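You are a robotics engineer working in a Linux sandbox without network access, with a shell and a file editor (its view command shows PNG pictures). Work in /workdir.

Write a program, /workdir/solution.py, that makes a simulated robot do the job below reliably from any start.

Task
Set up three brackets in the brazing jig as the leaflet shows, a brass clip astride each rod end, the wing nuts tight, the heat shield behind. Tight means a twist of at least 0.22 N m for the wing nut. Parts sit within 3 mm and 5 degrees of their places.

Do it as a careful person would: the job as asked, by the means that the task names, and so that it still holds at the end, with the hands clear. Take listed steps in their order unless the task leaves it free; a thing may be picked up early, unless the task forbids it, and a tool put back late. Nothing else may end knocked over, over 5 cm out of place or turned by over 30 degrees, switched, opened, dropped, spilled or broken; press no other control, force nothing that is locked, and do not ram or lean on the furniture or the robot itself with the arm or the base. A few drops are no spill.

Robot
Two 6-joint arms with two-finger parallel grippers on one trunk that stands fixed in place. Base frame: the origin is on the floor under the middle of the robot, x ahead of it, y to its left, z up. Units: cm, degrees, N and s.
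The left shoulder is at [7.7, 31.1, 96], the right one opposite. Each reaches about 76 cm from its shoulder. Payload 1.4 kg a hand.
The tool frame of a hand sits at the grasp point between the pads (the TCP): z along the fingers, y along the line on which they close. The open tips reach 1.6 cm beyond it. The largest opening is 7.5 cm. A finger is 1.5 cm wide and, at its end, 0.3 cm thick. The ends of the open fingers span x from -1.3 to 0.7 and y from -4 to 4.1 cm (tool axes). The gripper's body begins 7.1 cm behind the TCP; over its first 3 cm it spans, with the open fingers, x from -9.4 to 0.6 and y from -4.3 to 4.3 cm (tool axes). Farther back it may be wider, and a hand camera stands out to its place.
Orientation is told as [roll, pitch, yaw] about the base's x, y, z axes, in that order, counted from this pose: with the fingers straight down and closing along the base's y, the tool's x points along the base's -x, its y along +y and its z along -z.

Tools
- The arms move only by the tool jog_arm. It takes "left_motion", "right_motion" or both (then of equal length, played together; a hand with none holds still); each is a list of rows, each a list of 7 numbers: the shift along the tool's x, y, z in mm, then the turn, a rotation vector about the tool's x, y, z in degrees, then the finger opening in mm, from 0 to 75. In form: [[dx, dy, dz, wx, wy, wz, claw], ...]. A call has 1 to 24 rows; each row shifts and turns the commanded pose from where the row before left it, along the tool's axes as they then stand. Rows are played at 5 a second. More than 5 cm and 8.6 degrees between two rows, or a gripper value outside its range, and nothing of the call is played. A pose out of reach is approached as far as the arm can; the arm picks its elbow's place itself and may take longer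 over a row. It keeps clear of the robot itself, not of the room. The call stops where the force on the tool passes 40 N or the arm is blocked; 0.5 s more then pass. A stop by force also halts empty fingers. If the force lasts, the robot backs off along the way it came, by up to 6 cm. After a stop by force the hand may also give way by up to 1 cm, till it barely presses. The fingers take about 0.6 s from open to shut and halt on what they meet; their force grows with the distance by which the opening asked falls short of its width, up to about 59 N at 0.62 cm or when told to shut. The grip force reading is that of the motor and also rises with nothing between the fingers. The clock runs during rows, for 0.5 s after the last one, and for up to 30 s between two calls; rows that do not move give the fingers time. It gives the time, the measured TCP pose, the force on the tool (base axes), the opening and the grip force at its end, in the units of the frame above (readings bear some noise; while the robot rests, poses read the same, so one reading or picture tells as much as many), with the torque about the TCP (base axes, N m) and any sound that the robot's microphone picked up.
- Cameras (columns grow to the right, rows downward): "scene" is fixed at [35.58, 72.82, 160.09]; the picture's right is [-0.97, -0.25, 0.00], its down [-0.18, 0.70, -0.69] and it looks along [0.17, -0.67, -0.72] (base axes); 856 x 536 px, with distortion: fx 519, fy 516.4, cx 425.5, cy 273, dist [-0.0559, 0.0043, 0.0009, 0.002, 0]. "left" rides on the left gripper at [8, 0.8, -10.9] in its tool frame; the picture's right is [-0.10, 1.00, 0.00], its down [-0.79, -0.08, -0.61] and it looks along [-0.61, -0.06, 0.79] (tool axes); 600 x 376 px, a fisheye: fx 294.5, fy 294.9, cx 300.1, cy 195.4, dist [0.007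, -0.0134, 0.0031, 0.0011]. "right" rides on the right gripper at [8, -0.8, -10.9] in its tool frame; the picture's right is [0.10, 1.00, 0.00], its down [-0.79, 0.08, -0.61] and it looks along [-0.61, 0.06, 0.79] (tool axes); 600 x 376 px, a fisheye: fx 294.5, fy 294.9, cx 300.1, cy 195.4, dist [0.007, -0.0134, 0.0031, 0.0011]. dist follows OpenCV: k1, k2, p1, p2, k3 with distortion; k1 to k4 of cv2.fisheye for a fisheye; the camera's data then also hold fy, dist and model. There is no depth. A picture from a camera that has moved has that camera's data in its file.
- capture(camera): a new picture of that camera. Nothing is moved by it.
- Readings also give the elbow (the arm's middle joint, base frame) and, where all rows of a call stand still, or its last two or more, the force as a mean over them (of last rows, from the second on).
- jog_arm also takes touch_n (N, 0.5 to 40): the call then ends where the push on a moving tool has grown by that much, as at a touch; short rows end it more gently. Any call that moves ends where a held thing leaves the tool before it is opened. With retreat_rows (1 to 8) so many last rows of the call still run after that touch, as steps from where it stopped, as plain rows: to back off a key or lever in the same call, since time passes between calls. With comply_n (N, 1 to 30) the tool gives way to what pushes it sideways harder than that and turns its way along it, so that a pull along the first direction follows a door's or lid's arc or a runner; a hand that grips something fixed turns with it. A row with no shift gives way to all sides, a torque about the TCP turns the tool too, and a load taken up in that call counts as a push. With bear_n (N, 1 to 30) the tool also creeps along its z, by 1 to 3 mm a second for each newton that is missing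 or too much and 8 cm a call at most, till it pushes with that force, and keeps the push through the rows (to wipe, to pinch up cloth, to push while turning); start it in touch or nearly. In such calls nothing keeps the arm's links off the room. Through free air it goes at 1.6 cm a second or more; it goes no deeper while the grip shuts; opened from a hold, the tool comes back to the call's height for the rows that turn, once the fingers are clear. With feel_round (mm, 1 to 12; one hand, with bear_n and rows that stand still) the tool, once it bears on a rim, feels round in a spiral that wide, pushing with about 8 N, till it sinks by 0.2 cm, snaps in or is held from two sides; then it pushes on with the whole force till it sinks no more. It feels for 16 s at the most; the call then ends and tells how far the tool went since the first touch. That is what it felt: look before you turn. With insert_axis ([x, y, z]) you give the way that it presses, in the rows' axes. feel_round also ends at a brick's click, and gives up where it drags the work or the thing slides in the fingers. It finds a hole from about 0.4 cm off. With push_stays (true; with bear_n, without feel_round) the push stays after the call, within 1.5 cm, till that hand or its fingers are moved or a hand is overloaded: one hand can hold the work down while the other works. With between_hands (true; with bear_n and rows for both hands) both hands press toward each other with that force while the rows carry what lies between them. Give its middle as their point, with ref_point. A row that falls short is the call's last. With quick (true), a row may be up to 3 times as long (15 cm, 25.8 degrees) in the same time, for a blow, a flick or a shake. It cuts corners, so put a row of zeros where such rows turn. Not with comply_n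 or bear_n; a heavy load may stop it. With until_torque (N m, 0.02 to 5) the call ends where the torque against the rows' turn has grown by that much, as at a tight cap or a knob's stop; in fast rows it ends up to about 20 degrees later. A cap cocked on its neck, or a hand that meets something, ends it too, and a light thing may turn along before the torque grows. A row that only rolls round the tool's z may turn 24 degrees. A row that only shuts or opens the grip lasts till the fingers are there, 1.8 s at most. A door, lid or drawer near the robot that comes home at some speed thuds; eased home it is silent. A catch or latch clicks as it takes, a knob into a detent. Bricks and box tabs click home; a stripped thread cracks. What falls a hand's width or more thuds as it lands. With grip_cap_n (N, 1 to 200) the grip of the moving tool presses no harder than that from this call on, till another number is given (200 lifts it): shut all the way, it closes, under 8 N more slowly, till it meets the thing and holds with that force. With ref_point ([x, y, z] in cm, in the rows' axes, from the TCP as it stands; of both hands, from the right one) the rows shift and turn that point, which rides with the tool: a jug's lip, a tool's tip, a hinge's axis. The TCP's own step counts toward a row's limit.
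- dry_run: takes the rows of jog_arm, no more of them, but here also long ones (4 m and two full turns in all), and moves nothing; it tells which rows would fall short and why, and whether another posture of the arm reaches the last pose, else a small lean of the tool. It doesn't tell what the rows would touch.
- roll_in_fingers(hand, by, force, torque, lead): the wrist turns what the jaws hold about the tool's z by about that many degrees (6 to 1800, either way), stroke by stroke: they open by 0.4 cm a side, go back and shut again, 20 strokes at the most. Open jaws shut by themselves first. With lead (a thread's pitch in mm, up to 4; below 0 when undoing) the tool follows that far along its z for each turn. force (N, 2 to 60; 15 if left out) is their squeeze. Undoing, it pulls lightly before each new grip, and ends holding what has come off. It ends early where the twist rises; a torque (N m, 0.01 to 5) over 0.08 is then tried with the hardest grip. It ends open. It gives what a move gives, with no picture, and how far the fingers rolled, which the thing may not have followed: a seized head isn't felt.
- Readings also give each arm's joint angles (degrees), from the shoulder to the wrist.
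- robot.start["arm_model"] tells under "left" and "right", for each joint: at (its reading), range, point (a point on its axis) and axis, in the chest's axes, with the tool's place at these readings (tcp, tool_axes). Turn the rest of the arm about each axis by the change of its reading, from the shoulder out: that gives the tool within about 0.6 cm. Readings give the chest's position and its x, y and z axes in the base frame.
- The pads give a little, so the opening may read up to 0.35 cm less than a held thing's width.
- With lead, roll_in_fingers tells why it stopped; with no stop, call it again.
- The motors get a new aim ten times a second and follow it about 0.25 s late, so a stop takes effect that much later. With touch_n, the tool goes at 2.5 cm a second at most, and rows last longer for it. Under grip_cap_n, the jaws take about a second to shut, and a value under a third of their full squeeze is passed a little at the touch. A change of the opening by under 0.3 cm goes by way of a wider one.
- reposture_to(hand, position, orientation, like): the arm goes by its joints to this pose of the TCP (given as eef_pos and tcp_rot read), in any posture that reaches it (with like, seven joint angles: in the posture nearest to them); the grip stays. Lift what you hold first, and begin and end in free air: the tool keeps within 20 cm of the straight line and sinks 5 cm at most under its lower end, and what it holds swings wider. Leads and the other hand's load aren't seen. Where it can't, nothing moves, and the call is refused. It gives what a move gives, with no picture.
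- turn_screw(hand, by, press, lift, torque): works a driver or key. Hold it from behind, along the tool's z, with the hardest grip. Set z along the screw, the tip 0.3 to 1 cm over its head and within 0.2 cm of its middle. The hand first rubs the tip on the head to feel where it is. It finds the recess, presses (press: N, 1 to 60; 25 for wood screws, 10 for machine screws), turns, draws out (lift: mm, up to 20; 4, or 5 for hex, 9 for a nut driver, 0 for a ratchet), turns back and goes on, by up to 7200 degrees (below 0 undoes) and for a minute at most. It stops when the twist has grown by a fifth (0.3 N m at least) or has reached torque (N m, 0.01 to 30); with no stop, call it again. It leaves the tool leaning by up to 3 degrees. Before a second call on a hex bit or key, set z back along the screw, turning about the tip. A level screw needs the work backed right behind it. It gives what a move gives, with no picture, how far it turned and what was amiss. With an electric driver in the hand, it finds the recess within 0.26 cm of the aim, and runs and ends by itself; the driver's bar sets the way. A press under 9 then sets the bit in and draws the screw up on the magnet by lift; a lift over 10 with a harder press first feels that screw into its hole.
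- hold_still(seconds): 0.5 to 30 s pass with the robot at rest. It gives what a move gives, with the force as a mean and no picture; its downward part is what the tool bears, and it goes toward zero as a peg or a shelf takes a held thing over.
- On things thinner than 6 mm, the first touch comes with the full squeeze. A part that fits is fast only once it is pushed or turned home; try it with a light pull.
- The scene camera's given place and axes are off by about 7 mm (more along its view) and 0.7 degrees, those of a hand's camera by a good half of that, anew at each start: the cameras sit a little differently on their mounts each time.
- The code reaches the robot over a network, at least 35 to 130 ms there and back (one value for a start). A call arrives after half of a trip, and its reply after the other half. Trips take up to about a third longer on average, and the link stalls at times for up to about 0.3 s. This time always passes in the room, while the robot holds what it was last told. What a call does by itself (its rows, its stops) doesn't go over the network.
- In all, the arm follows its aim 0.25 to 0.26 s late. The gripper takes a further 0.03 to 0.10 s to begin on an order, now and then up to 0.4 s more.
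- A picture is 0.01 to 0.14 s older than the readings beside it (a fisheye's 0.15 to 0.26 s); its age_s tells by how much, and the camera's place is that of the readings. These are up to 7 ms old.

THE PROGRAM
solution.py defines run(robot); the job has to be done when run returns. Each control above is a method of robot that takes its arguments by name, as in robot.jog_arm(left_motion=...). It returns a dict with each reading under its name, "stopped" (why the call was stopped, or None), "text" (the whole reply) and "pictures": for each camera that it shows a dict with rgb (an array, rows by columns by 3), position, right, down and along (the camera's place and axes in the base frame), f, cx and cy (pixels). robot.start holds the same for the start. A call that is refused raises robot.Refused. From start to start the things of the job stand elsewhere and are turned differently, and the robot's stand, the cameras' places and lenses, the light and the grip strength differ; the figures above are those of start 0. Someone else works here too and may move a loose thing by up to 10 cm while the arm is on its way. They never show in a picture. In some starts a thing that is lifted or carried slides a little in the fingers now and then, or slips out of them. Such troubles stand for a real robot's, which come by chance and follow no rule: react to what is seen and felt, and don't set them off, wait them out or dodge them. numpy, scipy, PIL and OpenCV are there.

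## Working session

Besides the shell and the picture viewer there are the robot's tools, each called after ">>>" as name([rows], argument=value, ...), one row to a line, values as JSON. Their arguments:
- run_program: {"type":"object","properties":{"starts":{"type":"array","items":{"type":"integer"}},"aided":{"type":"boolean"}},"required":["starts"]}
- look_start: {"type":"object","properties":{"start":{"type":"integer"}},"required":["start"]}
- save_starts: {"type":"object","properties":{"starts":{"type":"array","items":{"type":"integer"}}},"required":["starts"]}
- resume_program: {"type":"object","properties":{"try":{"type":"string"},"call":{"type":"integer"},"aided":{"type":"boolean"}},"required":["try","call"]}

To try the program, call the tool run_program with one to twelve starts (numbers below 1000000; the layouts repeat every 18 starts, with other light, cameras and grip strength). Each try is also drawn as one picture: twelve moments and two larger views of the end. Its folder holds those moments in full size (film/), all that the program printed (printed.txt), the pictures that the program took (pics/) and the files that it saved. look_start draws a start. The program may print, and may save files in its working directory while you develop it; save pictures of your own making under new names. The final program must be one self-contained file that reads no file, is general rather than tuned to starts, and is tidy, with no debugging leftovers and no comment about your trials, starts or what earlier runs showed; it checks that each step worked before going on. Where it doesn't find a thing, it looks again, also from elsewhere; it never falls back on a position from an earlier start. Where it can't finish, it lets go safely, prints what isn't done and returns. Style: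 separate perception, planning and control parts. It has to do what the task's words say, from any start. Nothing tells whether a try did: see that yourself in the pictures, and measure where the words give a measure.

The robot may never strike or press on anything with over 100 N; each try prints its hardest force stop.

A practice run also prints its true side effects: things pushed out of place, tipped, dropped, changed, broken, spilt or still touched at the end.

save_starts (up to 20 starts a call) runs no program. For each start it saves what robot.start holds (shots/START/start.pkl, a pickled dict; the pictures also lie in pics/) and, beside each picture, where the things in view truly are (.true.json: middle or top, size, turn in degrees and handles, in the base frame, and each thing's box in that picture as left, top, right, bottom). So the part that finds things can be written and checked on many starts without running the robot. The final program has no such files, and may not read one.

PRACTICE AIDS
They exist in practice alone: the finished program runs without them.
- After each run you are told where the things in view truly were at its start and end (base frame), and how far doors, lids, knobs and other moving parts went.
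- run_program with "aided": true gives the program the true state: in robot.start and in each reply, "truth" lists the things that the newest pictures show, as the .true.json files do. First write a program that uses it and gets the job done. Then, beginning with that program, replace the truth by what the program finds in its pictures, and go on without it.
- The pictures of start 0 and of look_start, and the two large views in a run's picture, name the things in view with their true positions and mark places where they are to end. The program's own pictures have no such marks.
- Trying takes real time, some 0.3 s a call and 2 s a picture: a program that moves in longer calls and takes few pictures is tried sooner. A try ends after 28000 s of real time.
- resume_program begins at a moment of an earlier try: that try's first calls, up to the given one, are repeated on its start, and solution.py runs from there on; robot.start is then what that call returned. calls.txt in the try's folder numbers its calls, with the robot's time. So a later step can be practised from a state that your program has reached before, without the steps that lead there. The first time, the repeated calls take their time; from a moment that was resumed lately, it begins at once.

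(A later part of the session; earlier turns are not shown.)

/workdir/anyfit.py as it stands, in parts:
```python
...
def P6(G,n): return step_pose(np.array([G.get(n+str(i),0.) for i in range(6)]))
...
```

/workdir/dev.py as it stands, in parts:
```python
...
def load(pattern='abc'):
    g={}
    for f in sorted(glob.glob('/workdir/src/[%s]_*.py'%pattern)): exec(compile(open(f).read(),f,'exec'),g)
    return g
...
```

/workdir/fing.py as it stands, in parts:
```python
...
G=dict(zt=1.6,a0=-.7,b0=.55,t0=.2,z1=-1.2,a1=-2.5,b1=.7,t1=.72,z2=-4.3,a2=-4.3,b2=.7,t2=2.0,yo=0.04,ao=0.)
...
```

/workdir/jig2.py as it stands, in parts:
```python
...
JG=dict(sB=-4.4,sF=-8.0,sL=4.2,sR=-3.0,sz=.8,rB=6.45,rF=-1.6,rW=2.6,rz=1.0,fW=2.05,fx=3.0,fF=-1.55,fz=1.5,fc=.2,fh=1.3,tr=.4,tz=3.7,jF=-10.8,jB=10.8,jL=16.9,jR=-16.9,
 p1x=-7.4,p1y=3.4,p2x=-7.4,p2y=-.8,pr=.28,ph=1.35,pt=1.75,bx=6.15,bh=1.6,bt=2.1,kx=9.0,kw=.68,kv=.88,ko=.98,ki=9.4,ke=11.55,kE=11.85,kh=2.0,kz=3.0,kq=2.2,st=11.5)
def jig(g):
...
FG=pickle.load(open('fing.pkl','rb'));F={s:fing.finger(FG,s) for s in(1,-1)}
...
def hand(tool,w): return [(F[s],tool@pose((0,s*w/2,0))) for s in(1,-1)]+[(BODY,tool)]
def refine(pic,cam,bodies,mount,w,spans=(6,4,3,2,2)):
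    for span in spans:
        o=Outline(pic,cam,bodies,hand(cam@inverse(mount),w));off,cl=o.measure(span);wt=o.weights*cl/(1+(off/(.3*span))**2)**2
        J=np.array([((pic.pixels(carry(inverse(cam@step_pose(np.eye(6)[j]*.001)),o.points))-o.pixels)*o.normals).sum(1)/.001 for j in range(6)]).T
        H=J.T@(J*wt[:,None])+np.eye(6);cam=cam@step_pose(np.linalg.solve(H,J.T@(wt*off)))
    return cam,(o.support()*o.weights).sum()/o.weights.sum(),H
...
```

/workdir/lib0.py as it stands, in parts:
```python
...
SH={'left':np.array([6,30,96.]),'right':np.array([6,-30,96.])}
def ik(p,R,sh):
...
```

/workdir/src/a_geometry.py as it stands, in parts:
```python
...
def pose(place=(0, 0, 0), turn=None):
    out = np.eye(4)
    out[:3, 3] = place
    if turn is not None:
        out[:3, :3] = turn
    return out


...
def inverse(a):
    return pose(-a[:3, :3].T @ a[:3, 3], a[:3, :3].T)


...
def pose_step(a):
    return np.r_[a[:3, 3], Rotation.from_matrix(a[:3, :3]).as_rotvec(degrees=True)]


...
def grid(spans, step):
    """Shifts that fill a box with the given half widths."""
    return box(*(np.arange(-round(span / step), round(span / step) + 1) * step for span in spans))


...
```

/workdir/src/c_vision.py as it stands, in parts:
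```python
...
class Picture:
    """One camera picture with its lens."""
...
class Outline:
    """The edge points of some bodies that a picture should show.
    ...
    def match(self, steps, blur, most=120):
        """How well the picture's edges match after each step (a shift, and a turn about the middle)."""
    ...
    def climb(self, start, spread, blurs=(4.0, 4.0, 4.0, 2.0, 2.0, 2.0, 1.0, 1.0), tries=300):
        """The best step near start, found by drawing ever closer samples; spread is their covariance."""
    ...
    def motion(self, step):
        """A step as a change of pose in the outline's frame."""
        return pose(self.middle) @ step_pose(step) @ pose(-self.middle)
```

>>> run_program(starts=[8,3,0,5], aided=true)

```text
start 8: the program crashed; ended at 2 s after 3 calls; force stops 0; side effects: none; picture: runs/006_start8/film.png
truly, at the start (base frame, cm): sheet offcut middle [36.5, 33.6, 75.9], turned -88.0 degrees; bent rod middle [57.3, -30.9, 76.2], turned -93.0 degrees; clamp strap middle [45.3, -48.4, 75.6], turned 123.0 degrees; brass clip middle [37.1, 24.3, 75.3], turned -90.0 degrees; brass clip middle [37.1, 19.5, 75.3], turned -97.0 degrees; sheet offcut middle [44.5, 33.6, 75.9], turned -93.0 degrees; bent rod middle [56.7, -39.1, 76.2], turned -96.0 degrees; clamp strap middle [36.8, -8.6, 74.7], turned -72.0 degrees; brass clip middle [44.6, 24.3, 75.3], turned -83.0 degrees; brass clip middle [44.6, 19.5, 75.3], turned -90.0 degrees; sheet offcut middle [52.5, 33.7, 75.9], turned -89.0 degrees; bent rod middle [56.2, -47.3, 76.2], turned -92.0 degrees; clamp strap middle [43.1, -55.8, 74.7], turned -158.0 degrees; brass clip middle [52.1, 24.4, 75.3], turned -76.0 degrees; brass clip middle [52.1, 19.6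, 75.3], turned -83.0 degrees; heat shield middle [61.0, 28.6, 78.7], turned -90.0 degrees
truly, at the end (base frame, cm): sheet offcut middle [36.5, 33.6, 75.9], turned -88.0 degrees; bent rod middle [57.3, -30.9, 76.2], turned -93.0 degrees; clamp strap middle [45.3, -48.4, 75.6], turned 123.0 degrees; brass clip middle [37.1, 24.3, 75.3], turned -90.0 degrees; brass clip middle [37.1, 19.5, 75.3], turned -97.0 degrees; sheet offcut middle [44.5, 33.6, 75.9], turned -93.0 degrees; bent rod middle [56.7, -39.1, 76.2], turned -96.0 degrees; clamp strap middle [36.8, -8.6, 74.7], turned -72.0 degrees; brass clip middle [44.6, 24.3, 75.3], turned -83.0 degrees; brass clip middle [44.6, 19.5, 75.3], turned -90.0 degrees; sheet offcut middle [52.5, 33.7, 75.9], turned -89.0 degrees; bent rod middle [56.2, -47.3, 76.2], turned -92.0 degrees; clamp strap middle [43.1, -55.8, 74.7], turned -158.0 degrees; brass clip middle [52.1, 24.4, 75.3], turned -76.0 degrees; brass clip middle [52.1, 19.6, 75.3], turned -83.0 degrees; heat shield middle [61.0, 28.6, 78.7], turned -90.0 degrees
{'at': [29.37, 13.21, 0.0, 83.18, 83.94, 89.64, 28.82], 'range': [[-148.0, 173.0], [-88.0, 118.0], [0.0, 0.0], [2.0, 175.0], [-88.0, 88.0], [2.0, 178.0], [-118.0, 118.0]], 'point': [[6.0, 30.0, -4.09], [7.74, 29.02, 0.0], [7.74, 29.02, 0.0], [13.0, 26.06, 25.7], [34.8, 13.79, 28.94], [38.2, 11.87, 21.52], [34.73, 13.8, 18.01]], 'axis': [[0.0, 0.0, -1.0], [0.4905, 0.8714, 0.0], [0.0, 0.0, 0.0], [0.4905, 0.8714, 0.0], [0.4905, 0.8714, 0.0], [0.8714, -0.4905, -0.0056], [0.0079, 0.0027, 1.0]], 'slides': [False, False, False, False, False, False, False], 'tcp': [30.23, 13.81, 4.95], 'tool_axes': [[-0.9999, 0.0097, 0.0079], [0.0097, 1.0, -0.0028], [-0.0079, -0.0027, -1.0]]}
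rep 1.1 [-0.08 -0.34  0.18  3.41 -0.53 -2.11] clock: 1.1 | left_eef_pos: [50.56, 8.28, 91.74] | left_tcp_rot: [-1.2, -26.7, -17.9] | left_wrist_force: [-6.8, 3.0, -2.5] | left_moment: [-0.05, 0.14, 0.05] | 
rep 0.8 [-0.1  -0.04 -0.24  1.05 -0.23 -0.65] clock: 1.9 | left_eef_pos: [51.63, 7.95, 92.02] | left_tcp_rot: [-0.5, -29.2, -19.4] | left_wrist_force: [-8.5, 2.8, -2.5] | left_moment: [-0.02, 0.12, 0.02] | 
Traceback (most recent call last):
  File "solution.py", line 74, in run
    goq(a,q0+u*k,'step');print(h,k,(a.q-q0)/u,a.f)
    ~~~^^^^^^^^^^^^^^^^^
  File "solution.py", line 68, in goq
    a.play([fk(q,a.sh)]*n);J.append((a.h,tag,q.copy(),a.q.copy(),a.r['clock'],a.f,np.array(a.r[a.h+'_moment'])))
    ~~~~~~^^^^^^^^^^^^^^^^
  File "solution.py", line 39, in play
    r=s.robot.jog_arm(**{s.h+'_motion':rows[i:i+24]},**kw)
Refused: row 1 steps farther than a row can; nothing moved

start 3: the program crashed; ended at 2 s after 3 calls; force stops 0; side effects: none; picture: runs/006_start3/film.png
truly, at the start (base frame, cm): sheet offcut middle [38.5, 33.9, 75.9], turned -88.0 degrees; bent rod middle [57.5, -30.4, 76.2], turned -89.0 degrees; clamp strap middle [51.0, -56.6, 74.7], turned 161.0 degrees; brass clip middle [39.0, 24.6, 75.3], turned -90.0 degrees; brass clip middle [39.1, 19.8, 75.3], turned -97.0 degrees; sheet offcut middle [46.5, 34.0, 75.9], turned -93.0 degrees; bent rod middle [57.5, -38.6, 76.2], turned -92.0 degrees; clamp strap middle [67.9, -18.8, 74.7], turned -6.0 degrees; brass clip middle [46.5, 24.7, 75.3], turned -83.0 degrees; brass clip middle [46.6, 19.9, 75.3], turned -90.0 degrees; sheet offcut middle [54.5, 34.1, 75.9], turned -89.0 degrees; bent rod middle [57.5, -46.8, 76.2], turned -89.0 degrees; clamp strap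 middle [43.8, -50.2, 75.3], turned 90.0 degrees; brass clip middle [54.0, 24.7, 75.3], turned -76.0 degrees; brass clip middle [54.1, 20.0, 75.3], turned -83.0 degrees; heat shield middle [63.0, 29.0, 78.7], turned -90.0 degrees
truly, at the end (base frame, cm): sheet offcut middle [38.5, 33.9, 75.9], turned -88.0 degrees; bent rod middle [57.5, -30.4, 76.2], turned -89.0 degrees; clamp strap middle [51.0, -56.6, 74.7], turned 161.0 degrees; brass clip middle [39.0, 24.6, 75.3], turned -90.0 degrees; brass clip middle [39.1, 19.8, 75.3], turned -97.0 degrees; sheet offcut middle [46.5, 34.0, 75.9], turned -93.0 degrees; bent rod middle [57.5, -38.6, 76.2], turned -92.0 degrees; clamp strap middle [67.9, -18.8, 74.7], turned -6.0 degrees; brass clip middle [46.5, 24.7, 75.3], turned -83.0 degrees; brass clip middle [46.6, 19.9, 75.3], turned -90.0 degrees; sheet offcut middle [54.5, 34.1, 75.9], turned -89.0 degrees; bent rod middle [57.5, -46.8, 76.2], turned -89.0 degrees; clamp strap middle [43.8, -50.2, 75.3], turned 90.0 degrees; brass clip middle [54.0, 24.7, 75.3], turned -76.0 degrees; brass clip middle [54.1, 20.0, 75.3], turned -83.0 degrees; heat shield middle [63.0, 29.0, 78.7], turned -90.0 degrees
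{'at': [-31.56, 4.53, 0.0, 93.71, 81.51, 90.55, -30.96], 'range': [[-148.0, 173.0], [-88.0, 118.0], [0.0, 0.0], [2.0, 175.0], [-88.0, 88.0], [2.0, 178.0], [-118.0, 118.0]], 'point': [[6.0, 30.0, -4.09], [7.71, 31.04, 0.0], [7.71, 31.04, 0.0], [9.48, 32.14, 26.32], [30.88, 45.28, 28.74], [34.27, 47.37, 21.36], [30.9, 45.34, 17.81]], 'axis': [[0.0, 0.0, -1.0], [-0.5235, 0.852, 0.0], [0.0, 0.0, 0.0], [-0.5235, 0.852, 0.0], [-0.5235, 0.852, 0.0], [0.852, 0.5235, 0.0044], [0.0013, -0.0105, 0.9999]], 'slides': [False, False, False, False, False, False, False], 'tcp': [26.48, 45.43, 4.72], 'tool_axes': [[-0.9999, -0.0106, 0.0012], [-0.0106, 0.9999, 0.0105], [-0.0013, 0.0105, -0.9999]]}
rep 1.5 [ 0.07 -0.17 -0.07  1.56 -0.98  1.31] clock: 1.5 | left_eef_pos: [51.41, 8.15, 91.96] | left_tcp_rot: [-0.1, -28.6, -21.5] | left_wrist_force: [-6.8, 3.4, -1.0] | left_moment: [0.01, 0.09, -0.08] | 
rep 0.8 [-0.02 -0.26  0.2   0.42 -0.47  0.75] clock: 2.3 | left_eef_pos: [51.74, 8.02, 92.04] | left_tcp_rot: [0.0, -29.6, -20.9] | left_wrist_force: [1.7, -1.2, 1.9] | left_moment: [0.02, 0.1, -0.1] | left
Traceback (most recent call last):
  File "solution.py", line 74, in run
    goq(a,q0+u*k,'step');print(h,k,(a.q-q0)/u,a.f)
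    ~~~^^^^^^^^^^^^^^^^^
  File "solution.py", line 68, in goq
    a.play([fk(q,a.sh)]*n);J.append((a.h,tag,q.copy(),a.q.copy(),a.r['clock'],a.f,np.array(a.r[a.h+'_moment'])))
    ~~~~~~^^^^^^^^^^^^^^^^
  File "solution.py", line 39, in play
    r=s.robot.jog_arm(**{s.h+'_motion':rows[i:i+24]},**kw)
Refused: row 1 steps farther than a row can; nothing moved

start 0: the program crashed; ended at 3 s after 3 calls; force stops 0; side effects: none; picture: runs/006_start0/film.png
truly, at the start (base frame, cm): sheet offcut middle [48.7, 35.6, 75.9], turned -91.0 degrees; bent rod middle [68.8, -29.2, 76.2], turned -87.0 degrees; clamp strap middle [57.2, -31.9, 75.6], turned -80.0 degrees; brass clip middle [48.7, 26.3, 75.3], turned -93.0 degrees; brass clip middle [48.4, 21.5, 75.3], turned -100.0 degrees; sheet offcut middle [56.7, 35.2, 75.9], turned -96.0 degrees; bent rod middle [69.1, -37.4, 76.2], turned -90.0 degrees; clamp strap middle [58.0, -44.6, 75.6], turned 112.0 degrees; brass clip middle [56.2, 25.9, 75.3], turned -86.0 degrees; brass clip middle [55.9, 21.1, 75.3], turned -93.0 degrees; sheet offcut middle [64.6, 34.8, 75.9], turned -92.0 degrees; bent rod middle [69.4, -45.6, 76.2], turned -86.0 degrees; clamp strap middle [48.6, -53.5, 74.7], turned 149.0 degrees; brass clip middle [63.7, 25.5, 75.3], turned -79.0 degrees; brass clip middle [63.4, 20.7, 75.3], turned -86.0 degrees; heat shield middle [72.9, 29.3, 78.7], turned -93.0 degrees
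truly, at the end (base frame, cm): sheet offcut middle [48.7, 35.6, 75.9], turned -91.0 degrees; bent rod middle [68.8, -29.2, 76.2], turned -87.0 degrees; clamp strap middle [57.2, -31.9, 75.6], turned -80.0 degrees; brass clip middle [48.7, 26.3, 75.3], turned -93.0 degrees; brass clip middle [48.4, 21.5, 75.3], turned -100.0 degrees; sheet offcut middle [56.7, 35.2, 75.9], turned -96.0 degrees; bent rod middle [69.1, -37.4, 76.2], turned -90.0 degrees; clamp strap middle [58.0, -44.6, 75.6], turned 112.0 degrees; brass clip middle [56.2, 25.9, 75.3], turned -86.0 degrees; brass clip middle [55.9, 21.1, 75.3], turned -93.0 degrees; sheet offcut middle [64.6, 34.8, 75.9], turned -92.0 degrees; bent rod middle [69.4, -45.6, 76.2], turned -86.0 degrees; clamp strap middle [48.6, -53.5, 74.7], turned 149.0 degrees; brass clip middle [63.7, 25.5, 75.3], turned -79.0 degrees; brass clip middle [63.4, 20.7, 75.3], turned -86.0 degrees; heat shield middle [72.9, 29.3, 78.7], turned -93.0 degrees
{'at': [-32.41, 5.31, 0.0, 92.92, 81.77, 90.4, -31.98], 'range': [[-148.0, 173.0], [-88.0, 118.0], [0.0, 0.0], [2.0, 175.0], [-88.0, 88.0], [2.0, 178.0], [-118.0, 118.0]], 'point': [[6.0, 30.0, -4.09], [7.69, 31.07, 0.0], [7.69, 31.07, 0.0], [9.75, 32.38, 26.29], [30.95, 45.84, 28.72], [34.28, 47.96, 21.32], [30.93, 45.86, 17.79]], 'axis': [[0.0, 0.0, -1.0], [-0.536, 0.8442, 0.0], [0.0, 0.0, 0.0], [-0.536, 0.8442, 0.0], [-0.536, 0.8442, 0.0], [0.8442, 0.536, 0.0], [0.0037, -0.006, 1.0]], 'slides': [False, False, False, False, False, False, False], 'tcp': [26.48, 45.9, 4.71], 'tool_axes': [[-1.0, -0.0076, 0.0037], [-0.0076, 1.0, 0.006], [-0.0037, 0.006, -1.0]]}
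rep 1.5 [-0.06 -0.04 -0.17  1.65 -0.82  1.19] clock: 1.5 | left_eef_pos: [51.38, 8.08, 91.9] | left_tcp_rot: [0.0, -28.5, -21.5] | left_wrist_force: [-7.0, 4.2, -2.5] | left_moment: [0.0, 0.13, -0.07] | lef
rep 0.8 [-0.11  0.   -0.02  0.7  -0.26  0.31] clock: 2.3 | left_eef_pos: [51.69, 7.99, 91.91] | left_tcp_rot: [0.0, -29.3, -20.5] | left_wrist_force: [-4.2, 1.4, -0.9] | left_moment: [0.0, 0.08, -0.06] | le
Traceback (most recent call last):
  File "solution.py", line 74, in run
    goq(a,q0+u*k,'step');print(h,k,(a.q-q0)/u,a.f)
    ~~~^^^^^^^^^^^^^^^^^
  File "solution.py", line 68, in goq
    a.play([fk(q,a.sh)]*n);J.append((a.h,tag,q.copy(),a.q.copy(),a.r['clock'],a.f,np.array(a.r[a.h+'_moment'])))
    ~~~~~~^^^^^^^^^^^^^^^^
  File "solution.py", line 39, in play
    r=s.robot.jog_arm(**{s.h+'_motion':rows[i:i+24]},**kw)
Refused: row 1 steps farther than a row can; nothing moved

start 5: the program crashed; ended at 2 s after 3 calls; force stops 0; side effects: none; picture: runs/006_start5/film.png
truly, at the start (base frame, cm): sheet offcut middle [48.3, 35.9, 75.9], turned -87.0 degrees; bent rod middle [68.8, -29.7, 76.2], turned -90.0 degrees; clamp strap middle [46.2, -55.5, 74.7], turned 110.0 degrees; brass clip middle [48.9, 26.6, 75.3], turned -89.0 degrees; brass clip middle [48.9, 21.8, 75.3], turned -96.0 degrees; sheet offcut middle [56.3, 36.0, 75.9], turned -92.0 degrees; bent rod middle [68.6, -37.9, 76.2], turned -93.0 degrees; clamp strap middle [59.2, -56.5, 74.7], turned 0.0 degrees; brass clip middle [56.4, 26.7, 75.3], turned -82.0 degrees; brass clip middle [56.4, 21.9, 75.3], turned -89.0 degrees; sheet offcut middle [64.3, 36.0, 75.9], turned -88.0 degrees; bent rod middle [68.5, -46.1, 76.2], turned -90.0 degrees; clamp strap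 middle [54.2, -37.1, 75.6], turned 119.0 degrees; brass clip middle [63.9, 26.7, 75.3], turned -75.0 degrees; brass clip middle [63.9, 21.9, 75.3], turned -82.0 degrees; heat shield middle [72.8, 31.0, 78.7], turned -89.0 degrees
truly, at the end (base frame, cm): sheet offcut middle [48.3, 35.9, 75.9], turned -87.0 degrees; bent rod middle [68.8, -29.7, 76.2], turned -90.0 degrees; clamp strap middle [46.2, -55.5, 74.7], turned 110.0 degrees; brass clip middle [48.9, 26.6, 75.3], turned -89.0 degrees; brass clip middle [48.9, 21.8, 75.3], turned -96.0 degrees; sheet offcut middle [56.3, 36.0, 75.9], turned -92.0 degrees; bent rod middle [68.6, -37.9, 76.2], turned -93.0 degrees; clamp strap middle [59.2, -56.5, 74.7], turned 0.0 degrees; brass clip middle [56.4, 26.7, 75.3], turned -82.0 degrees; brass clip middle [56.4, 21.9, 75.3], turned -89.0 degrees; sheet offcut middle [64.3, 36.0, 75.9], turned -88.0 degrees; bent rod middle [68.5, -46.1, 76.2], turned -90.0 degrees; clamp strap middle [54.2, -37.1, 75.6], turned 119.0 degrees; brass clip middle [63.9, 26.7, 75.3], turned -75.0 degrees; brass clip middle [63.9, 21.9, 75.3], turned -82.0 degrees; heat shield middle [72.8, 31.0, 78.7], turned -89.0 degrees
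{'at': [-35.26, 4.84, 0.0, 93.33, 81.67, 90.32, -34.78], 'range': [[-148.0, 173.0], [-88.0, 118.0], [0.0, 0.0], [2.0, 175.0], [-88.0, 88.0], [2.0, 178.0], [-118.0, 118.0]], 'point': [[6.0, 30.0, -4.09], [7.63, 31.15, 0.0], [7.63, 31.15, 0.0], [9.45, 32.44, 26.31], [29.95, 46.93, 28.76], [33.19, 49.22, 21.37], [29.96, 46.96, 17.83]], 'axis': [[0.0, 0.0, -1.0], [-0.5772, 0.8166, 0.0], [0.0, 0.0, 0.0], [-0.5772, 0.8166, 0.0], [-0.5772, 0.8166, 0.0], [0.8166, 0.5772, 0.0027], [0.0011, -0.0061, 1.0]], 'slides': [False, False, False, False, False, False, False], 'tcp': [25.55, 47.01, 4.74], 'tool_axes': [[-1.0, -0.0082, 0.001], [-0.0082, 0.9999, 0.0062], [-0.0011, 0.0061, -1.0]]}
rep 1.5 [-0.02 -0.06 -0.16  1.65 -0.89  1.49] clock: 1.5 | left_eef_pos: [51.39, 8.12, 91.91] | left_tcp_rot: [0.1, -28.5, -21.8] | left_wrist_force: [-7.8, 2.9, -0.9] | left_moment: [0.03, 0.11, -0.07] | l
rep 0.8 [-0.05 -0.07 -0.03  0.67 -0.38  0.36] clock: 2.3 | left_eef_pos: [51.72, 8.0, 91.98] | left_tcp_rot: [-0.1, -29.4, -20.5] | left_wrist_force: [-2.6, 0.3, 0.4] | left_moment: [0.01, 0.1, -0.09] | lef
Traceback (most recent call last):
  File "solution.py", line 74, in run
    goq(a,q0+u*k,'step');print(h,k,(a.q-q0)/u,a.f)
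    ~~~^^^^^^^^^^^^^^^^^
  File "solution.py", line 68, in goq
    a.play([fk(q,a.sh)]*n);J.append((a.h,tag,q.copy(),a.q.copy(),a.r['clock'],a.f,np.array(a.r[a.h+'_moment'])))
    ~~~~~~^^^^^^^^^^^^^^^^
  File "solution.py", line 39, in play
    r=s.robot.jog_arm(**{s.h+'_motion':rows[i:i+24]},**kw)
Refused: row 1 steps farther than a row can; nothing moved
```

```bash
cd /workdir && sed -i "s/a.play(\[fk(q,a.sh)\]\*n);/qa=ik(a.cp,a.cR,a.sh)[0];m=int(np.abs(q-qa).max()\/\/1.7)+1;a.play([fk(qa+(q-qa)*(i+1)\/m,a.sh) for i in range(m)]+[fk(q,a.sh)]*(n-1));/; /arm_model/d; s/;print(h,k,(a.q-q0)\/u,a.f)//; s/,r\['text'\]\[:150\].replace('\\\\n',' | ')//" e4.py && grep -n "rep'" e4.py && cat lib0.py e4.py > solution.py
```

```text
8:        print('rep',round(r['clock']-t,2),a.q-ik(a.cp,a.cR,a.sh)[0])
```

>>> run_program(starts=[8,0], aided=true)

```text
start 8: the program ran to its end; ended at 306 s after 220 calls; force stops 0; side effects: none; picture: runs/007_start8/film.png
truly, at the start (base frame, cm): sheet offcut middle [36.5, 33.6, 75.9], turned -88.0 degrees; bent rod middle [57.3, -30.9, 76.2], turned -93.0 degrees; clamp strap middle [45.3, -48.4, 75.6], turned 123.0 degrees; brass clip middle [37.1, 24.3, 75.3], turned -90.0 degrees; brass clip middle [37.1, 19.5, 75.3], turned -97.0 degrees; sheet offcut middle [44.5, 33.6, 75.9], turned -93.0 degrees; bent rod middle [56.7, -39.1, 76.2], turned -96.0 degrees; clamp strap middle [36.8, -8.6, 74.7], turned -72.0 degrees; brass clip middle [44.6, 24.3, 75.3], turned -83.0 degrees; brass clip middle [44.6, 19.5, 75.3], turned -90.0 degrees; sheet offcut middle [52.5, 33.7, 75.9], turned -89.0 degrees; bent rod middle [56.2, -47.3, 76.2], turned -92.0 degrees; clamp strap middle [43.1, -55.8, 74.7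], turned -158.0 degrees; brass clip middle [52.1, 24.4, 75.3], turned -76.0 degrees; brass clip middle [52.1, 19.6, 75.3], turned -83.0 degrees; heat shield middle [61.0, 28.6, 78.7], turned -90.0 degrees
truly, at the end (base frame, cm): sheet offcut middle [36.5, 33.6, 75.9], turned -88.0 degrees; bent rod middle [57.3, -30.9, 76.2], turned -93.0 degrees; clamp strap middle [45.3, -48.4, 75.6], turned 123.0 degrees; brass clip middle [37.1, 24.3, 75.3], turned -90.0 degrees; brass clip middle [37.1, 19.5, 75.3], turned -97.0 degrees; sheet offcut middle [44.5, 33.6, 75.9], turned -93.0 degrees; bent rod middle [56.7, -39.1, 76.2], turned -96.0 degrees; clamp strap middle [36.8, -8.6, 74.7], turned -72.0 degrees; brass clip middle [44.6, 24.3, 75.3], turned -83.0 degrees; brass clip middle [44.6, 19.5, 75.3], turned -90.0 degrees; sheet offcut middle [52.5, 33.7, 75.9], turned -89.0 degrees; bent rod middle [56.2, -47.3, 76.2], turned -92.0 degrees; clamp strap middle [43.1, -55.8, 74.7], turned -158.0 degrees; brass clip middle [52.1, 24.4, 75.3], turned -76.0 degrees; brass clip middle [52.1, 19.6, 75.3], turned -83.0 degrees; heat shield middle [61.0, 28.6, 78.7], turned -90.0 degrees
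rep 1.1 [-0.08 -0.34  0.18  3.41 -0.53 -2.11]
rep 0.8 [-0.1  -0.04 -0.24  1.05 -0.23 -0.65]
held [2.37 2.38 3.49 1.61 2.53 2.34]
far 2 [-23.13  54.46  45.68  56.48 -26.82  46.22] [-23.18  53.99  46.73  56.26 -26.03  45.19] [-23.18  54.    46.72  56.24 -26.14  45.43]
far 1 [-22.65  59.46  36.24  61.14 -27.01  46.71] [-22.7   58.61  36.87  61.16 -26.43  46.01] [-22.68  58.4   37.64  60.73 -26.54  46.17]
UNREACHABLE [56.66  4.   90.  ] (array([-22.42,  62.93,  29.52,  64.49, -27.1 ,  46.95]), np.float64(0.48744953539125646))
far 0.5 [-22.42  62.93  29.52  64.49 -27.1   46.95] [-22.67  19.58  82.85  54.27   8.76 -19.91] [-22.67  19.6   82.53  54.22   8.96 -20.22]
UNREACHABLE [57.  4. 90.] (array([-22.28,  66.04,  23.39,  67.58, -27.15,  47.1 ]), np.float64(0.18222963865154895))
far 0.2 [-22.28  66.04  23.39  67.58 -27.15  47.1 ] [-22.68  19.61  82.49  54.25   8.97 -20.23] [-22.68  19.63  82.47  54.25   8.97 -20.23]
rep 154.4 [ 0.01  0.09 -0.47  1.62  0.68 -1.33]
rep 0.8 [ 0.11  0.05 -0.33  0.76  0.28 -0.57]
held [3.7  1.93 2.86 1.9  1.41 2.26]
far 2 [ 23.13  54.46  45.68  56.48  26.82 -46.22] [ 23.17  54.    46.62  56.02  26.   -45.13] [ 23.16  53.97  46.72  56.    26.18 -45.24]
far 1 [ 22.65  59.46  36.24  61.14  27.01 -46.71] [ 22.58  58.22  38.3   59.43  26.37 -45.72] [ 22.56  58.15  38.46  59.36  26.54 -45.9 ]
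UNREACHABLE [56.66 -4.   90.  ] (array([ 22.42,  62.93,  29.52,  64.49,  27.1 , -46.95]), np.float64(0.48744953539125646))
far 0.5 [ 22.42  62.93  29.52  64.49  27.1  -46.95] [22.51 19.37 82.8  55.12 -8.59 19.86] [22.49 19.33 82.85 55.02 -8.64 20.11]
UNREACHABLE [57. -4. 90.] (array([ 22.28,  66.04,  23.39,  67.58,  27.15, -47.1 ]), np.float64(0.18222963865154895))
far 0.2 [ 22.28  66.04  23.39  67.58  27.15 -47.1 ] [22.48 19.32 82.86 55.02 -8.63 20.09] [22.48 19.32 82.84 55.04 -8.63 20.09]

start 0: the program ran to its end; ended at 316 s after 220 calls; force stops 0; side effects: none; picture: runs/007_start0/film.png
truly, at the start (base frame, cm): sheet offcut middle [48.7, 35.6, 75.9], turned -91.0 degrees; bent rod middle [68.8, -29.2, 76.2], turned -87.0 degrees; clamp strap middle [57.2, -31.9, 75.6], turned -80.0 degrees; brass clip middle [48.7, 26.3, 75.3], turned -93.0 degrees; brass clip middle [48.4, 21.5, 75.3], turned -100.0 degrees; sheet offcut middle [56.7, 35.2, 75.9], turned -96.0 degrees; bent rod middle [69.1, -37.4, 76.2], turned -90.0 degrees; clamp strap middle [58.0, -44.6, 75.6], turned 112.0 degrees; brass clip middle [56.2, 25.9, 75.3], turned -86.0 degrees; brass clip middle [55.9, 21.1, 75.3], turned -93.0 degrees; sheet offcut middle [64.6, 34.8, 75.9], turned -92.0 degrees; bent rod middle [69.4, -45.6, 76.2], turned -86.0 degrees; clamp strap middle [48.6, -53.5, 74.7], turned 149.0 degrees; brass clip middle [63.7, 25.5, 75.3], turned -79.0 degrees; brass clip middle [63.4, 20.7, 75.3], turned -86.0 degrees; heat shield middle [72.9, 29.3, 78.7], turned -93.0 degrees
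truly, at the end (base frame, cm): sheet offcut middle [48.7, 35.6, 75.9], turned -91.0 degrees; bent rod middle [68.8, -29.2, 76.2], turned -87.0 degrees; clamp strap middle [57.2, -31.9, 75.6], turned -80.0 degrees; brass clip middle [48.7, 26.3, 75.3], turned -93.0 degrees; brass clip middle [48.4, 21.5, 75.3], turned -100.0 degrees; sheet offcut middle [56.7, 35.2, 75.9], turned -96.0 degrees; bent rod middle [69.1, -37.4, 76.2], turned -90.0 degrees; clamp strap middle [58.0, -44.6, 75.6], turned 112.0 degrees; brass clip middle [56.2, 25.9, 75.3], turned -86.0 degrees; brass clip middle [55.9, 21.1, 75.3], turned -93.0 degrees; sheet offcut middle [64.6, 34.8, 75.9], turned -92.0 degrees; bent rod middle [69.4, -45.6, 76.2], turned -86.0 degrees; clamp strap middle [48.6, -53.5, 74.7], turned 149.0 degrees; brass clip middle [63.7, 25.5, 75.3], turned -79.0 degrees; brass clip middle [63.4, 20.7, 75.3], turned -86.0 degrees; heat shield middle [72.9, 29.3, 78.7], turned -93.0 degrees
rep 1.5 [ 0.02 -0.31  0.27  1.36 -0.95  1.26]
rep 0.8 [ 0.01 -0.2   0.1   0.65 -0.66  0.33]
held [2.36 1.97 3.2  1.56 2.44 2.18]
far 2 [-23.13  54.46  45.68  56.48 -26.82  46.22] [-23.06  54.12  46.14  56.55 -26.02  45.54] [-23.04  54.18  46.04  56.55 -26.26  45.87]
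far 1 [-22.65  59.46  36.24  61.14 -27.01  46.71] [-22.76  58.68  37.51  59.85 -26.18  45.93] [-22.76  58.59  37.71  59.67 -26.26  46.07]
UNREACHABLE [56.66  4.   90.  ] (array([-22.42,  62.93,  29.52,  64.49, -27.1 ,  46.95]), np.float64(0.48744953539125646))
far 0.5 [-22.42  62.93  29.52  64.49 -27.1   46.95] [-22.45  19.82  82.39  55.27   8.54 -19.92] [-22.47  19.79  82.45  55.17   8.64 -20.3 ]
UNREACHABLE [57.  4. 90.] (array([-22.28,  66.04,  23.39,  67.58, -27.15,  47.1 ]), np.float64(0.18222963865154895))
far 0.2 [-22.28  66.04  23.39  67.58 -27.15  47.1 ] [-22.47  19.79  82.43  55.19   8.64 -20.3 ] [-22.46  19.76  82.47  55.18   8.63 -20.29]
rep 158.8 [-0.05 -0.23  0.05  1.59  1.22 -1.37]
rep 0.8 [-0.02 -0.28  0.21  0.32  0.68 -0.61]
held [2.83 3.   2.47 2.52 1.95 2.09]
far 2 [ 23.13  54.46  45.68  56.48  26.82 -46.22] [ 23.05  54.02  46.19  56.84  26.08 -45.49] [ 23.07  54.09  46.06  56.87  26.19 -45.71]
far 1 [ 22.65  59.46  36.24  61.14  27.01 -46.71] [ 22.68  58.25  37.75  60.37  26.33 -45.82] [ 22.68  58.48  37.65  60.68  26.43 -46.1 ]
UNREACHABLE [56.66 -4.   90.  ] (array([ 22.42,  62.93,  29.52,  64.49,  27.1 , -46.95]), np.float64(0.48744953539125646))
far 0.5 [ 22.42  62.93  29.52  64.49  27.1  -46.95] [22.5  19.6  82.81 54.58 -8.63 19.9 ] [22.56 19.52 82.81 54.6  -8.81 20.21]
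UNREACHABLE [57. -4. 90.] (array([ 22.28,  66.04,  23.39,  67.58,  27.15, -47.1 ]), np.float64(0.18222963865154895))
far 0.2 [ 22.28  66.04  23.39  67.58  27.15 -47.1 ] [22.6  19.5  82.82 54.62 -8.82 20.25] [22.63 19.42 82.9  54.53 -8.87 20.26]
```

```bash
cd /workdir && cat > t.py <<'E'
from kin import *
import jig2
u=np.array([.15,.25,.25,.5,.4,.5])
for n in '80':
    LOG,J=pickle.load(open('runs/007_start%s/log.pkl'%n,'rb'))
    for h in('left','right'):
        if (n,h) in(('8','left'),('0','right')):
            S=[j for j in J if j[0]==h and j[1]=='step'];q0=S[4][2]
            for a,j in zip([S[0]]+S,S): print('%4.1f'%((j[2]-q0)/u)[0],j[3]-q0,'err',j[3]-j[2],'%.2f'%(j[4]-a[4]),j[5])
        B=[j for j in J if j[0]==h and j[1]=='big'];M=[j for j in J if j[0]==h and j[1]=='mid'];M2=[j for j in J if j[0]==h and j[1]=='mid2']
        for nm,E,D in(('big',[b[3]-b[2] for b in B],[b[6] for b in B]),('mid',[b[3]-b[2] for b in M],[m[2]-b[2] for m,b in zip(M,B)]),('mid2',[b[3]-b[2] for b in M2],[m[2]-b[2] for m,b in zip(M2,B)])):
            E=np.array(E);D=np.sign(D);c=np.array([np.linalg.lstsq(np.c_[np.ones(len(E)),D[:,k]],E[:,k],rcond=None)[0] for k in range(6)])
            print(n,h,nm,'bias',c[:,0],'lag',c[:,1],'rms',(E-c[:,0]-D*c[:,1]).std(0))
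E
python t.py | tail -n +4
```

```text
-8.0 [-1.06 -1.53 -2.17 -3.21 -2.81 -3.52] err [ 0.14  0.47 -0.17  0.79  0.39  0.48] 0.00 [-0.1  1.1 -3.2]
-4.0 [-0.75 -1.47 -0.47 -3.15 -2.01 -2.8 ] err [-0.15 -0.47  0.53 -1.15 -0.41 -0.8 ] 1.00 [ 0.1 -0.5  2. ]
-2.0 [-0.41 -0.86 -0.42 -1.73 -1.33 -1.69] err [-0.11 -0.36  0.08 -0.73 -0.53 -0.69] 0.80 [-0.1 -0.6  2.3]
-1.0 [-0.22 -0.79  0.38 -1.62 -0.91 -1.35] err [-0.07 -0.54  0.63 -1.12 -0.51 -0.85] 0.80 [-1.3 -0.2  1.6]
 0.0 [-0.02 -0.2   0.18 -0.65 -0.68 -0.58] err [-0.02 -0.2   0.18 -0.65 -0.68 -0.58] 0.80 [-7.4  3.1 -2.5]
 0.5 [ 0.17 -0.19  0.6  -0.37 -0.59 -0.37] err [ 0.1  -0.31  0.48 -0.62 -0.79 -0.62] 0.80 [-0.7 -0.5  0. ]
 1.0 [ 0.18  0.02  0.42 -0.17 -0.32 -0.03] err [ 0.03 -0.23  0.17 -0.67 -0.72 -0.53] 0.80 [-8.   4.3 -1.5]
 1.5 [ 0.24  0.15  0.43  0.32 -0.05  0.08] err [ 0.02 -0.23  0.05 -0.43 -0.65 -0.67] 0.70 [-5.9  3.  -1.6]
 2.0 [0.32 0.09 1.11 0.41 0.05 0.47] err [ 0.02 -0.41  0.61 -0.59 -0.75 -0.53] 0.80 [ 3.  -2.1  1.8]
 1.5 [0.21 0.04 1.05 0.32 0.03 0.55] err [-0.01 -0.34  0.67 -0.43 -0.57 -0.2 ] 0.80 [-3.9  1.7 -1.6]
 1.0 [0.12 0.04 1.06 0.41 0.06 0.47] err [-0.03 -0.21  0.81 -0.09 -0.34 -0.03] 0.80 [ 7.1 -3.3  0.9]
 0.5 [0.03 0.09 0.45 0.46 0.   0.49] err [-0.05 -0.04  0.32  0.21 -0.2   0.24] 0.80 [ 6.3 -2.   1.6]
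 0.0 [ 0.02  0.06  0.43  0.41 -0.03  0.4 ] err [ 0.02  0.06  0.43  0.41 -0.03  0.4 ] 0.70 [-2.3  2.1 -3.2]
-0.5 [-0.01 -0.03  0.36  0.16 -0.09  0.22] err [0.06 0.1  0.49 0.41 0.11 0.47] 0.80 [ 0.5  0.5 -2.7]
-1.0 [-0.09 -0.   -0.09  0.08 -0.11  0.01] err [0.06 0.25 0.16 0.58 0.29 0.51] 0.80 [-3.3  1.3 -2.5]
-1.5 [-0.09  0.04 -0.31 -0.15 -0.22 -0.06] err [0.13 0.41 0.06 0.6  0.38 0.69] 1.20 [ 6.  -2.5  0.3]
-2.0 [-0.31 -0.28 -0.07 -0.69 -0.34 -0.38] err [-0.01  0.22  0.43  0.31  0.46  0.62] 0.80 [ 4.8 -1.4 -1.3]
-2.5 [-0.33 -0.25 -0.85 -0.68 -0.55 -0.7 ] err [ 0.04  0.38 -0.22  0.57  0.45  0.55] 0.70 [-1.4  1.7 -2.6]
-3.0 [-0.31 -0.35 -0.88 -0.8  -0.99 -0.75] err [ 0.14  0.4  -0.13  0.7   0.21  0.75] 0.80 [ 8.1 -3.   0.6]
-3.5 [-0.46 -0.35 -1.1  -0.79 -1.07 -1.2 ] err [ 0.06  0.52 -0.23  0.96  0.33  0.55] 0.80 [-0.8  1.5 -2.6]
-4.0 [-0.65 -0.79 -0.87 -1.49 -1.06 -1.3 ] err [-0.05  0.21  0.13  0.51  0.54  0.7 ] 0.80 [ 7.7 -4.7  1. ]
-4.0 [-0.65 -0.86 -0.76 -1.75 -1.09 -1.36] err [-0.05  0.14  0.24  0.25  0.51  0.64] 0.80 [ 8.9 -3.8  1.4]
-4.0 [-0.66 -0.84 -0.78 -1.74 -1.08 -1.37] err [-0.06  0.16  0.22  0.26  0.52  0.63] 0.80 [ 8.7 -4.2 -0.1]
-2.0 [-0.41 -0.56 -0.94 -1.42 -0.86 -1.19] err [-0.11 -0.06 -0.44 -0.42 -0.06 -0.19] 0.80 [-1.6  0.6  1.5]
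 0.0 [ 0.11 -0.01 -0.66 -0.41 -0.65 -0.71] err [ 0.11 -0.01 -0.66 -0.41 -0.65 -0.71] 0.70 [-1.3 -0.2  1.4]
 1.0 [ 0.1   0.04  0.17 -0.12 -0.01 -0.35] err [-0.05 -0.21 -0.08 -0.62 -0.41 -0.85] 0.80 [0.  0.5 2.3]
 2.0 [0.2  0.15 0.52 0.26 0.32 0.3 ] err [-0.1  -0.35  0.02 -0.74 -0.48 -0.7 ] 0.80 [ 0.6 -0.4  1.8]
 3.0 [0.35 0.43 1.11 0.52 0.78 1.09] err [-0.1  -0.32  0.36 -0.98 -0.42 -0.41] 1.00 [-7.  4. -1.]
8 left big bias [ 0.    0.06  0.03 -0.15 -0.03  0.04] lag [-0.05 -0.24 -0.25 -0.69 -0.53 -0.73] rms [0.12 0.3  0.51 0.37 0.21 0.11]
8 left mid bias [ 0.04  0.15 -0.01 -0.11 -0.08 -0.  ] lag [-0.05 -0.28 -0.08 -0.75 -0.55 -0.69] rms [0.1  0.2  0.34 0.23 0.13 0.18]
8 left mid2 bias [ 0.02  0.1  -0.05 -0.04 -0.08  0.04] lag [-0.02 -0.23 -0.2  -0.68 -0.5  -0.63] rms [0.09 0.18 0.32 0.24 0.17 0.14]
8 right big bias [-0.02  0.01 -0.    0.1  -0.02  0.  ] lag [ 0.04 -0.18  0.01 -0.49 -0.53 -0.72] rms [0.17 0.26 0.5  0.46 0.17 0.19]
8 right mid bias [ 0.01 -0.07  0.19 -0.09 -0.01  0.03] lag [-0.07 -0.26 -0.13 -0.58 -0.67 -0.8 ] rms [0.08 0.25 0.39 0.25 0.13 0.12]
8 right mid2 bias [ 0.01 -0.05  0.16 -0.07 -0.04  0.05] lag [-0.06 -0.23 -0.11 -0.53 -0.59 -0.67] rms [0.09 0.21 0.37 0.27 0.16 0.18]
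0 left big bias [ 0.04  0.13 -0.15  0.03 -0.04  0.04] lag [-0.05 -0.23 -0.23 -0.68 -0.61 -0.63] rms [0.08 0.27 0.43 0.32 0.18 0.12]
0 left mid bias [ 0.07  0.15 -0.04 -0.11 -0.06 -0.02] lag [-0.11 -0.28  0.05 -0.84 -0.62 -0.57] rms [0.06 0.18 0.31 0.22 0.13 0.14]
0 left mid2 bias [ 0.04  0.24 -0.22  0.05 -0.06  0.  ] lag [-0.05 -0.27  0.11 -0.74 -0.56 -0.47] rms [0.08 0.22 0.4  0.3  0.11 0.11]
-8.0 [-1.17 -1.42 -2.43 -2.81 -2.62 -3.17] err [ 0.03  0.58 -0.43  1.19  0.58  0.83] 0.00 [ 0.3  1.3 -2.5]
-4.0 [-0.61 -1.26 -1.29 -2.59 -2.29 -2.67] err [-0.01 -0.26 -0.29 -0.59 -0.69 -0.67] 1.10 [ 0.  -1.   1.6]
-2.0 [-0.33 -0.78 -0.6  -1.74 -1.5  -1.37] err [-0.03 -0.28 -0.1  -0.74 -0.7  -0.37] 0.80 [-1.4 -0.5  2.4]
-1.0 [-0.26 -0.43 -0.46 -1.04 -0.97 -0.92] err [-0.11 -0.18 -0.21 -0.54 -0.57 -0.42] 0.80 [-1.7 -1.6  1.9]
 0.0 [ 0.07 -0.16 -0.27 -0.51 -0.72 -0.67] err [ 0.07 -0.16 -0.27 -0.51 -0.72 -0.67] 0.90 [-1.  -0.1  1.9]
 0.5 [ 0.07  0.04 -0.16 -0.35 -0.38 -0.14] err [-0.   -0.08 -0.28 -0.6  -0.58 -0.39] 0.80 [ 1.4 -1.5  1.9]
 1.0 [ 0.08  0.22 -0.    0.2  -0.1  -0.08] err [-0.07 -0.03 -0.25 -0.3  -0.5  -0.58] 0.80 [-8.6 -5.4 -1.8]
 1.5 [0.12 0.08 0.59 0.21 0.27 0.07] err [-0.1  -0.3   0.22 -0.54 -0.33 -0.68] 0.90 [-1.  -1.1  1.8]
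 2.0 [0.24 0.25 0.74 0.28 0.41 0.46] err [-0.06 -0.25  0.24 -0.72 -0.39 -0.54] 0.80 [ 3.2 -0.1  1.6]
 1.5 [ 0.22  0.52 -0.15  0.8   0.36  0.52] err [-0.    0.14 -0.52  0.05 -0.24 -0.23] 0.90 [-6.4 -3.9 -0.7]
 1.0 [ 0.14  0.49 -0.13  0.81  0.3   0.45] err [-0.01  0.24 -0.38  0.31 -0.1  -0.05] 0.80 [0.8 0.9 0.2]
 0.5 [ 0.06  0.45 -0.17  0.79  0.28  0.46] err [-0.02  0.33 -0.29  0.54  0.08  0.21] 0.90 [-2.8 -0.7 -3.1]
 0.0 [ 0.    0.36 -0.16  0.68  0.24  0.49] err [ 0.    0.36 -0.16  0.68  0.24  0.49] 0.80 [9.  5.4 0. ]
-0.5 [-0.04  0.19 -0.12  0.31  0.21  0.07] err [0.04 0.32 0.01 0.56 0.41 0.32] 0.80 [8.2 4.8 2.1]
-1.0 [-0.12 -0.1   0.05 -0.16  0.14  0.06] err [0.03 0.15 0.3  0.34 0.54 0.56] 1.00 [5.6 4.3 0. ]
-1.5 [-0.24 -0.2  -0.37 -0.34  0.09 -0.34] err [-0.02  0.17  0.01  0.41  0.69  0.41] 0.90 [8.2 3.1 0.3]
-2.0 [-0.36 -0.42 -0.06 -0.72 -0.07 -0.63] err [-0.06  0.08  0.44  0.28  0.73  0.37] 0.80 [7.4 5.  1. ]
-2.5 [-0.41 -0.28 -0.82 -0.79 -0.3  -0.7 ] err [-0.03  0.35 -0.19  0.46  0.7   0.55] 0.90 [-2.8 -2.1 -2.9]
-3.0 [-0.43 -0.36 -0.95 -0.86 -0.66 -0.82] err [ 0.02  0.39 -0.2   0.64  0.54  0.68] 0.80 [ 0.8  0.3 -1. ]
-3.5 [-0.45 -0.48 -1.07 -1.01 -0.8  -1.45] err [ 0.08  0.39 -0.2   0.74  0.6   0.3 ] 0.90 [ 3.5  2.8 -0.3]
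-4.0 [-0.59 -0.58 -1.06 -1.33 -0.8  -1.5 ] err [ 0.01  0.42 -0.06  0.67  0.8   0.5 ] 0.80 [ 1.4  1.2 -2.4]
-4.0 [-0.61 -0.67 -0.93 -1.47 -0.8  -1.52] err [-0.01  0.33  0.07  0.53  0.8   0.48] 0.90 [ 1.7  1.3 -2.3]
-4.0 [-0.58 -0.64 -1.   -1.42 -0.92 -1.49] err [ 0.02  0.36 -0.    0.58  0.68  0.51] 0.80 [ 2.3  1.4 -1.8]
-2.0 [-0.36 -0.6  -0.61 -1.36 -0.79 -1.46] err [-0.06 -0.1  -0.11 -0.36  0.01 -0.46] 0.80 [-0.5 -0.8  1.1]
 0.0 [-0.1  -0.47  0.19 -0.79 -0.44 -0.66] err [-0.1  -0.47  0.19 -0.79 -0.44 -0.66] 0.80 [0.4 0.3 1.3]
 1.0 [-0.02 -0.06  0.46 -0.32  0.22 -0.18] err [-0.17 -0.31  0.21 -0.82 -0.18 -0.68] 1.10 [-6.1 -3.8 -1.1]
 2.0 [ 0.21  0.13  0.75 -0.01  0.28  0.23] err [-0.09 -0.37  0.25 -1.01 -0.52 -0.77] 0.80 [-1.5 -1.6  0.8]
 3.0 [0.35 0.34 1.13 0.56 0.74 0.77] err [-0.1  -0.41  0.38 -0.94 -0.46 -0.73] 0.90 [-5.7 -3.9 -0.6]
0 right big bias [ 0.03 -0.16  0.29 -0.08 -0.07 -0.01] lag [-0.02 -0.26 -0.12 -0.6  -0.64 -0.63] rms [0.09 0.24 0.32 0.22 0.2  0.21]
0 right mid bias [ 0.05 -0.11  0.21 -0.06 -0.09  0.03] lag [-0.09 -0.25 -0.16 -0.65 -0.69 -0.62] rms [0.06 0.24 0.36 0.26 0.14 0.1 ]
0 right mid2 bias [-0.01 -0.03  0.16 -0.04  0.04 -0.  ] lag [-0.05 -0.23  0.02 -0.67 -0.64 -0.57] rms [0.06 0.18 0.26 0.21 0.11 0.14]
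```

```bash
cd /workdir && cat > t.py <<'E'
from jig2 import *
S=jig(JG);n='8'
LOG,J=pickle.load(open('runs/007_start8/log.pkl','rb'));Jp=np.array((51,-5,81.5))
for l in LOG:
    h=l[1];pic=Picture(l[2]);T=pose(l[3],l[4]);mount=P6(FG,h+n)@inverse(T)@pic.told;best=(0,)
    cam=T@mount;o=Outline(pic,cam,[(S,pose(Jp))],hand(T,l[6]));G=grid((3,3,5),.5);sc=o.match(G,4.)
    for k in range(8):
        g=G[sc.argmax()];sc[np.linalg.norm(G-g,axis=1)<1.5]=-9
        st=o.climb(np.r_[g,0,0,0],np.diag([.7,.7,.7,5,5,3])**2)
        c,q,H=refine(pic,pose(-Jp)@inverse(o.motion(st))@cam,[(S,np.eye(4))],mount,l[6],(5,4,3,3,2,2))
        if q>best[0]: best=(q,c,H)
        if q>.7: break
    q,c,H=best;Tt=c@inverse(mount);print(l[0],k,round(q,2),T[:3,3]-Tt[:3,3],pose_step(inverse(T)@Tt)[3:],lib0.ik(l[3],l[4],lib0.SH[h])[0])
E
python t.py | tail -16
```

```text
farleft2.0_0 0 0.76 [51.12 -5.05 80.36] [-4.12 -3.07  0.75] [-23.18  53.99  46.73  56.26 -26.03  45.19]
farleft2.0_1 0 0.76 [51.11 -4.97 80.35] [-3.96 -3.33  1.34] [-23.18  54.    46.72  56.24 -26.14  45.43]
farleft1.0_0 0 0.79 [50.47 -4.61 78.58] [-5.95 -4.9   2.08] [-22.7   58.61  36.87  61.16 -26.43  46.01]
farleft1.0_1 0 0.76 [51.42 -4.93 80.46] [-3.78 -3.32  1.48] [-22.68  58.4   37.64  60.73 -26.54  46.17]
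farleft0.5_0 0 0.83 [51.31 -4.75 80.95] [ 1.96 -4.3  -1.28] [-22.67  19.58  82.85  54.27   8.76 -19.91]
farleft0.5_1 0 0.82 [50.76 -4.56 80.21] [ 2.21 -5.65 -2.22] [-22.67  19.6   82.53  54.22   8.96 -20.22]
farleft0.2_0 0 0.82 [50.76 -4.56 80.19] [ 2.19 -5.62 -2.22] [-22.68  19.61  82.49  54.25   8.97 -20.23]
farleft0.2_1 0 0.82 [50.76 -4.55 80.2 ] [ 2.19 -5.63 -2.22] [-22.68  19.63  82.47  54.25   8.97 -20.23]
farright2.0_0 0 0.72 [50.46 -4.66 81.88] [-2.79  1.79  4.91] [ 23.17  54.    46.62  56.02  26.   -45.13]
farright2.0_1 0 0.72 [50.65 -4.66 82.15] [-3.35  2.03  4.79] [ 23.16  53.97  46.72  56.    26.18 -45.24]
farright1.0_0 0 0.71 [50.82 -4.73 82.22] [-3.2   1.85  5.2 ] [ 22.58  58.22  38.3   59.43  26.37 -45.72]
farright1.0_1 6 0.71 [50.84 -4.77 82.19] [-3.5   1.64  4.85] [ 22.56  58.15  38.46  59.36  26.54 -45.9 ]
farright0.5_0 0 0.84 [50.73 -5.13 82.1 ] [0.18 3.72 1.56] [22.51 19.37 82.8  55.12 -8.59 19.86]
farright0.5_1 0 0.83 [50.61 -5.13 82.11] [0.26 3.42 2.06] [22.49 19.33 82.85 55.02 -8.64 20.11]
farright0.2_0 0 0.84 [50.61 -5.12 82.1 ] [0.27 3.44 2.07] [22.48 19.32 82.86 55.02 -8.63 20.09]
farright0.2_1 0 0.84 [50.61 -5.12 82.09] [0.28 3.45 2.06] [22.48 19.32 82.84 55.04 -8.63 20.09]
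```

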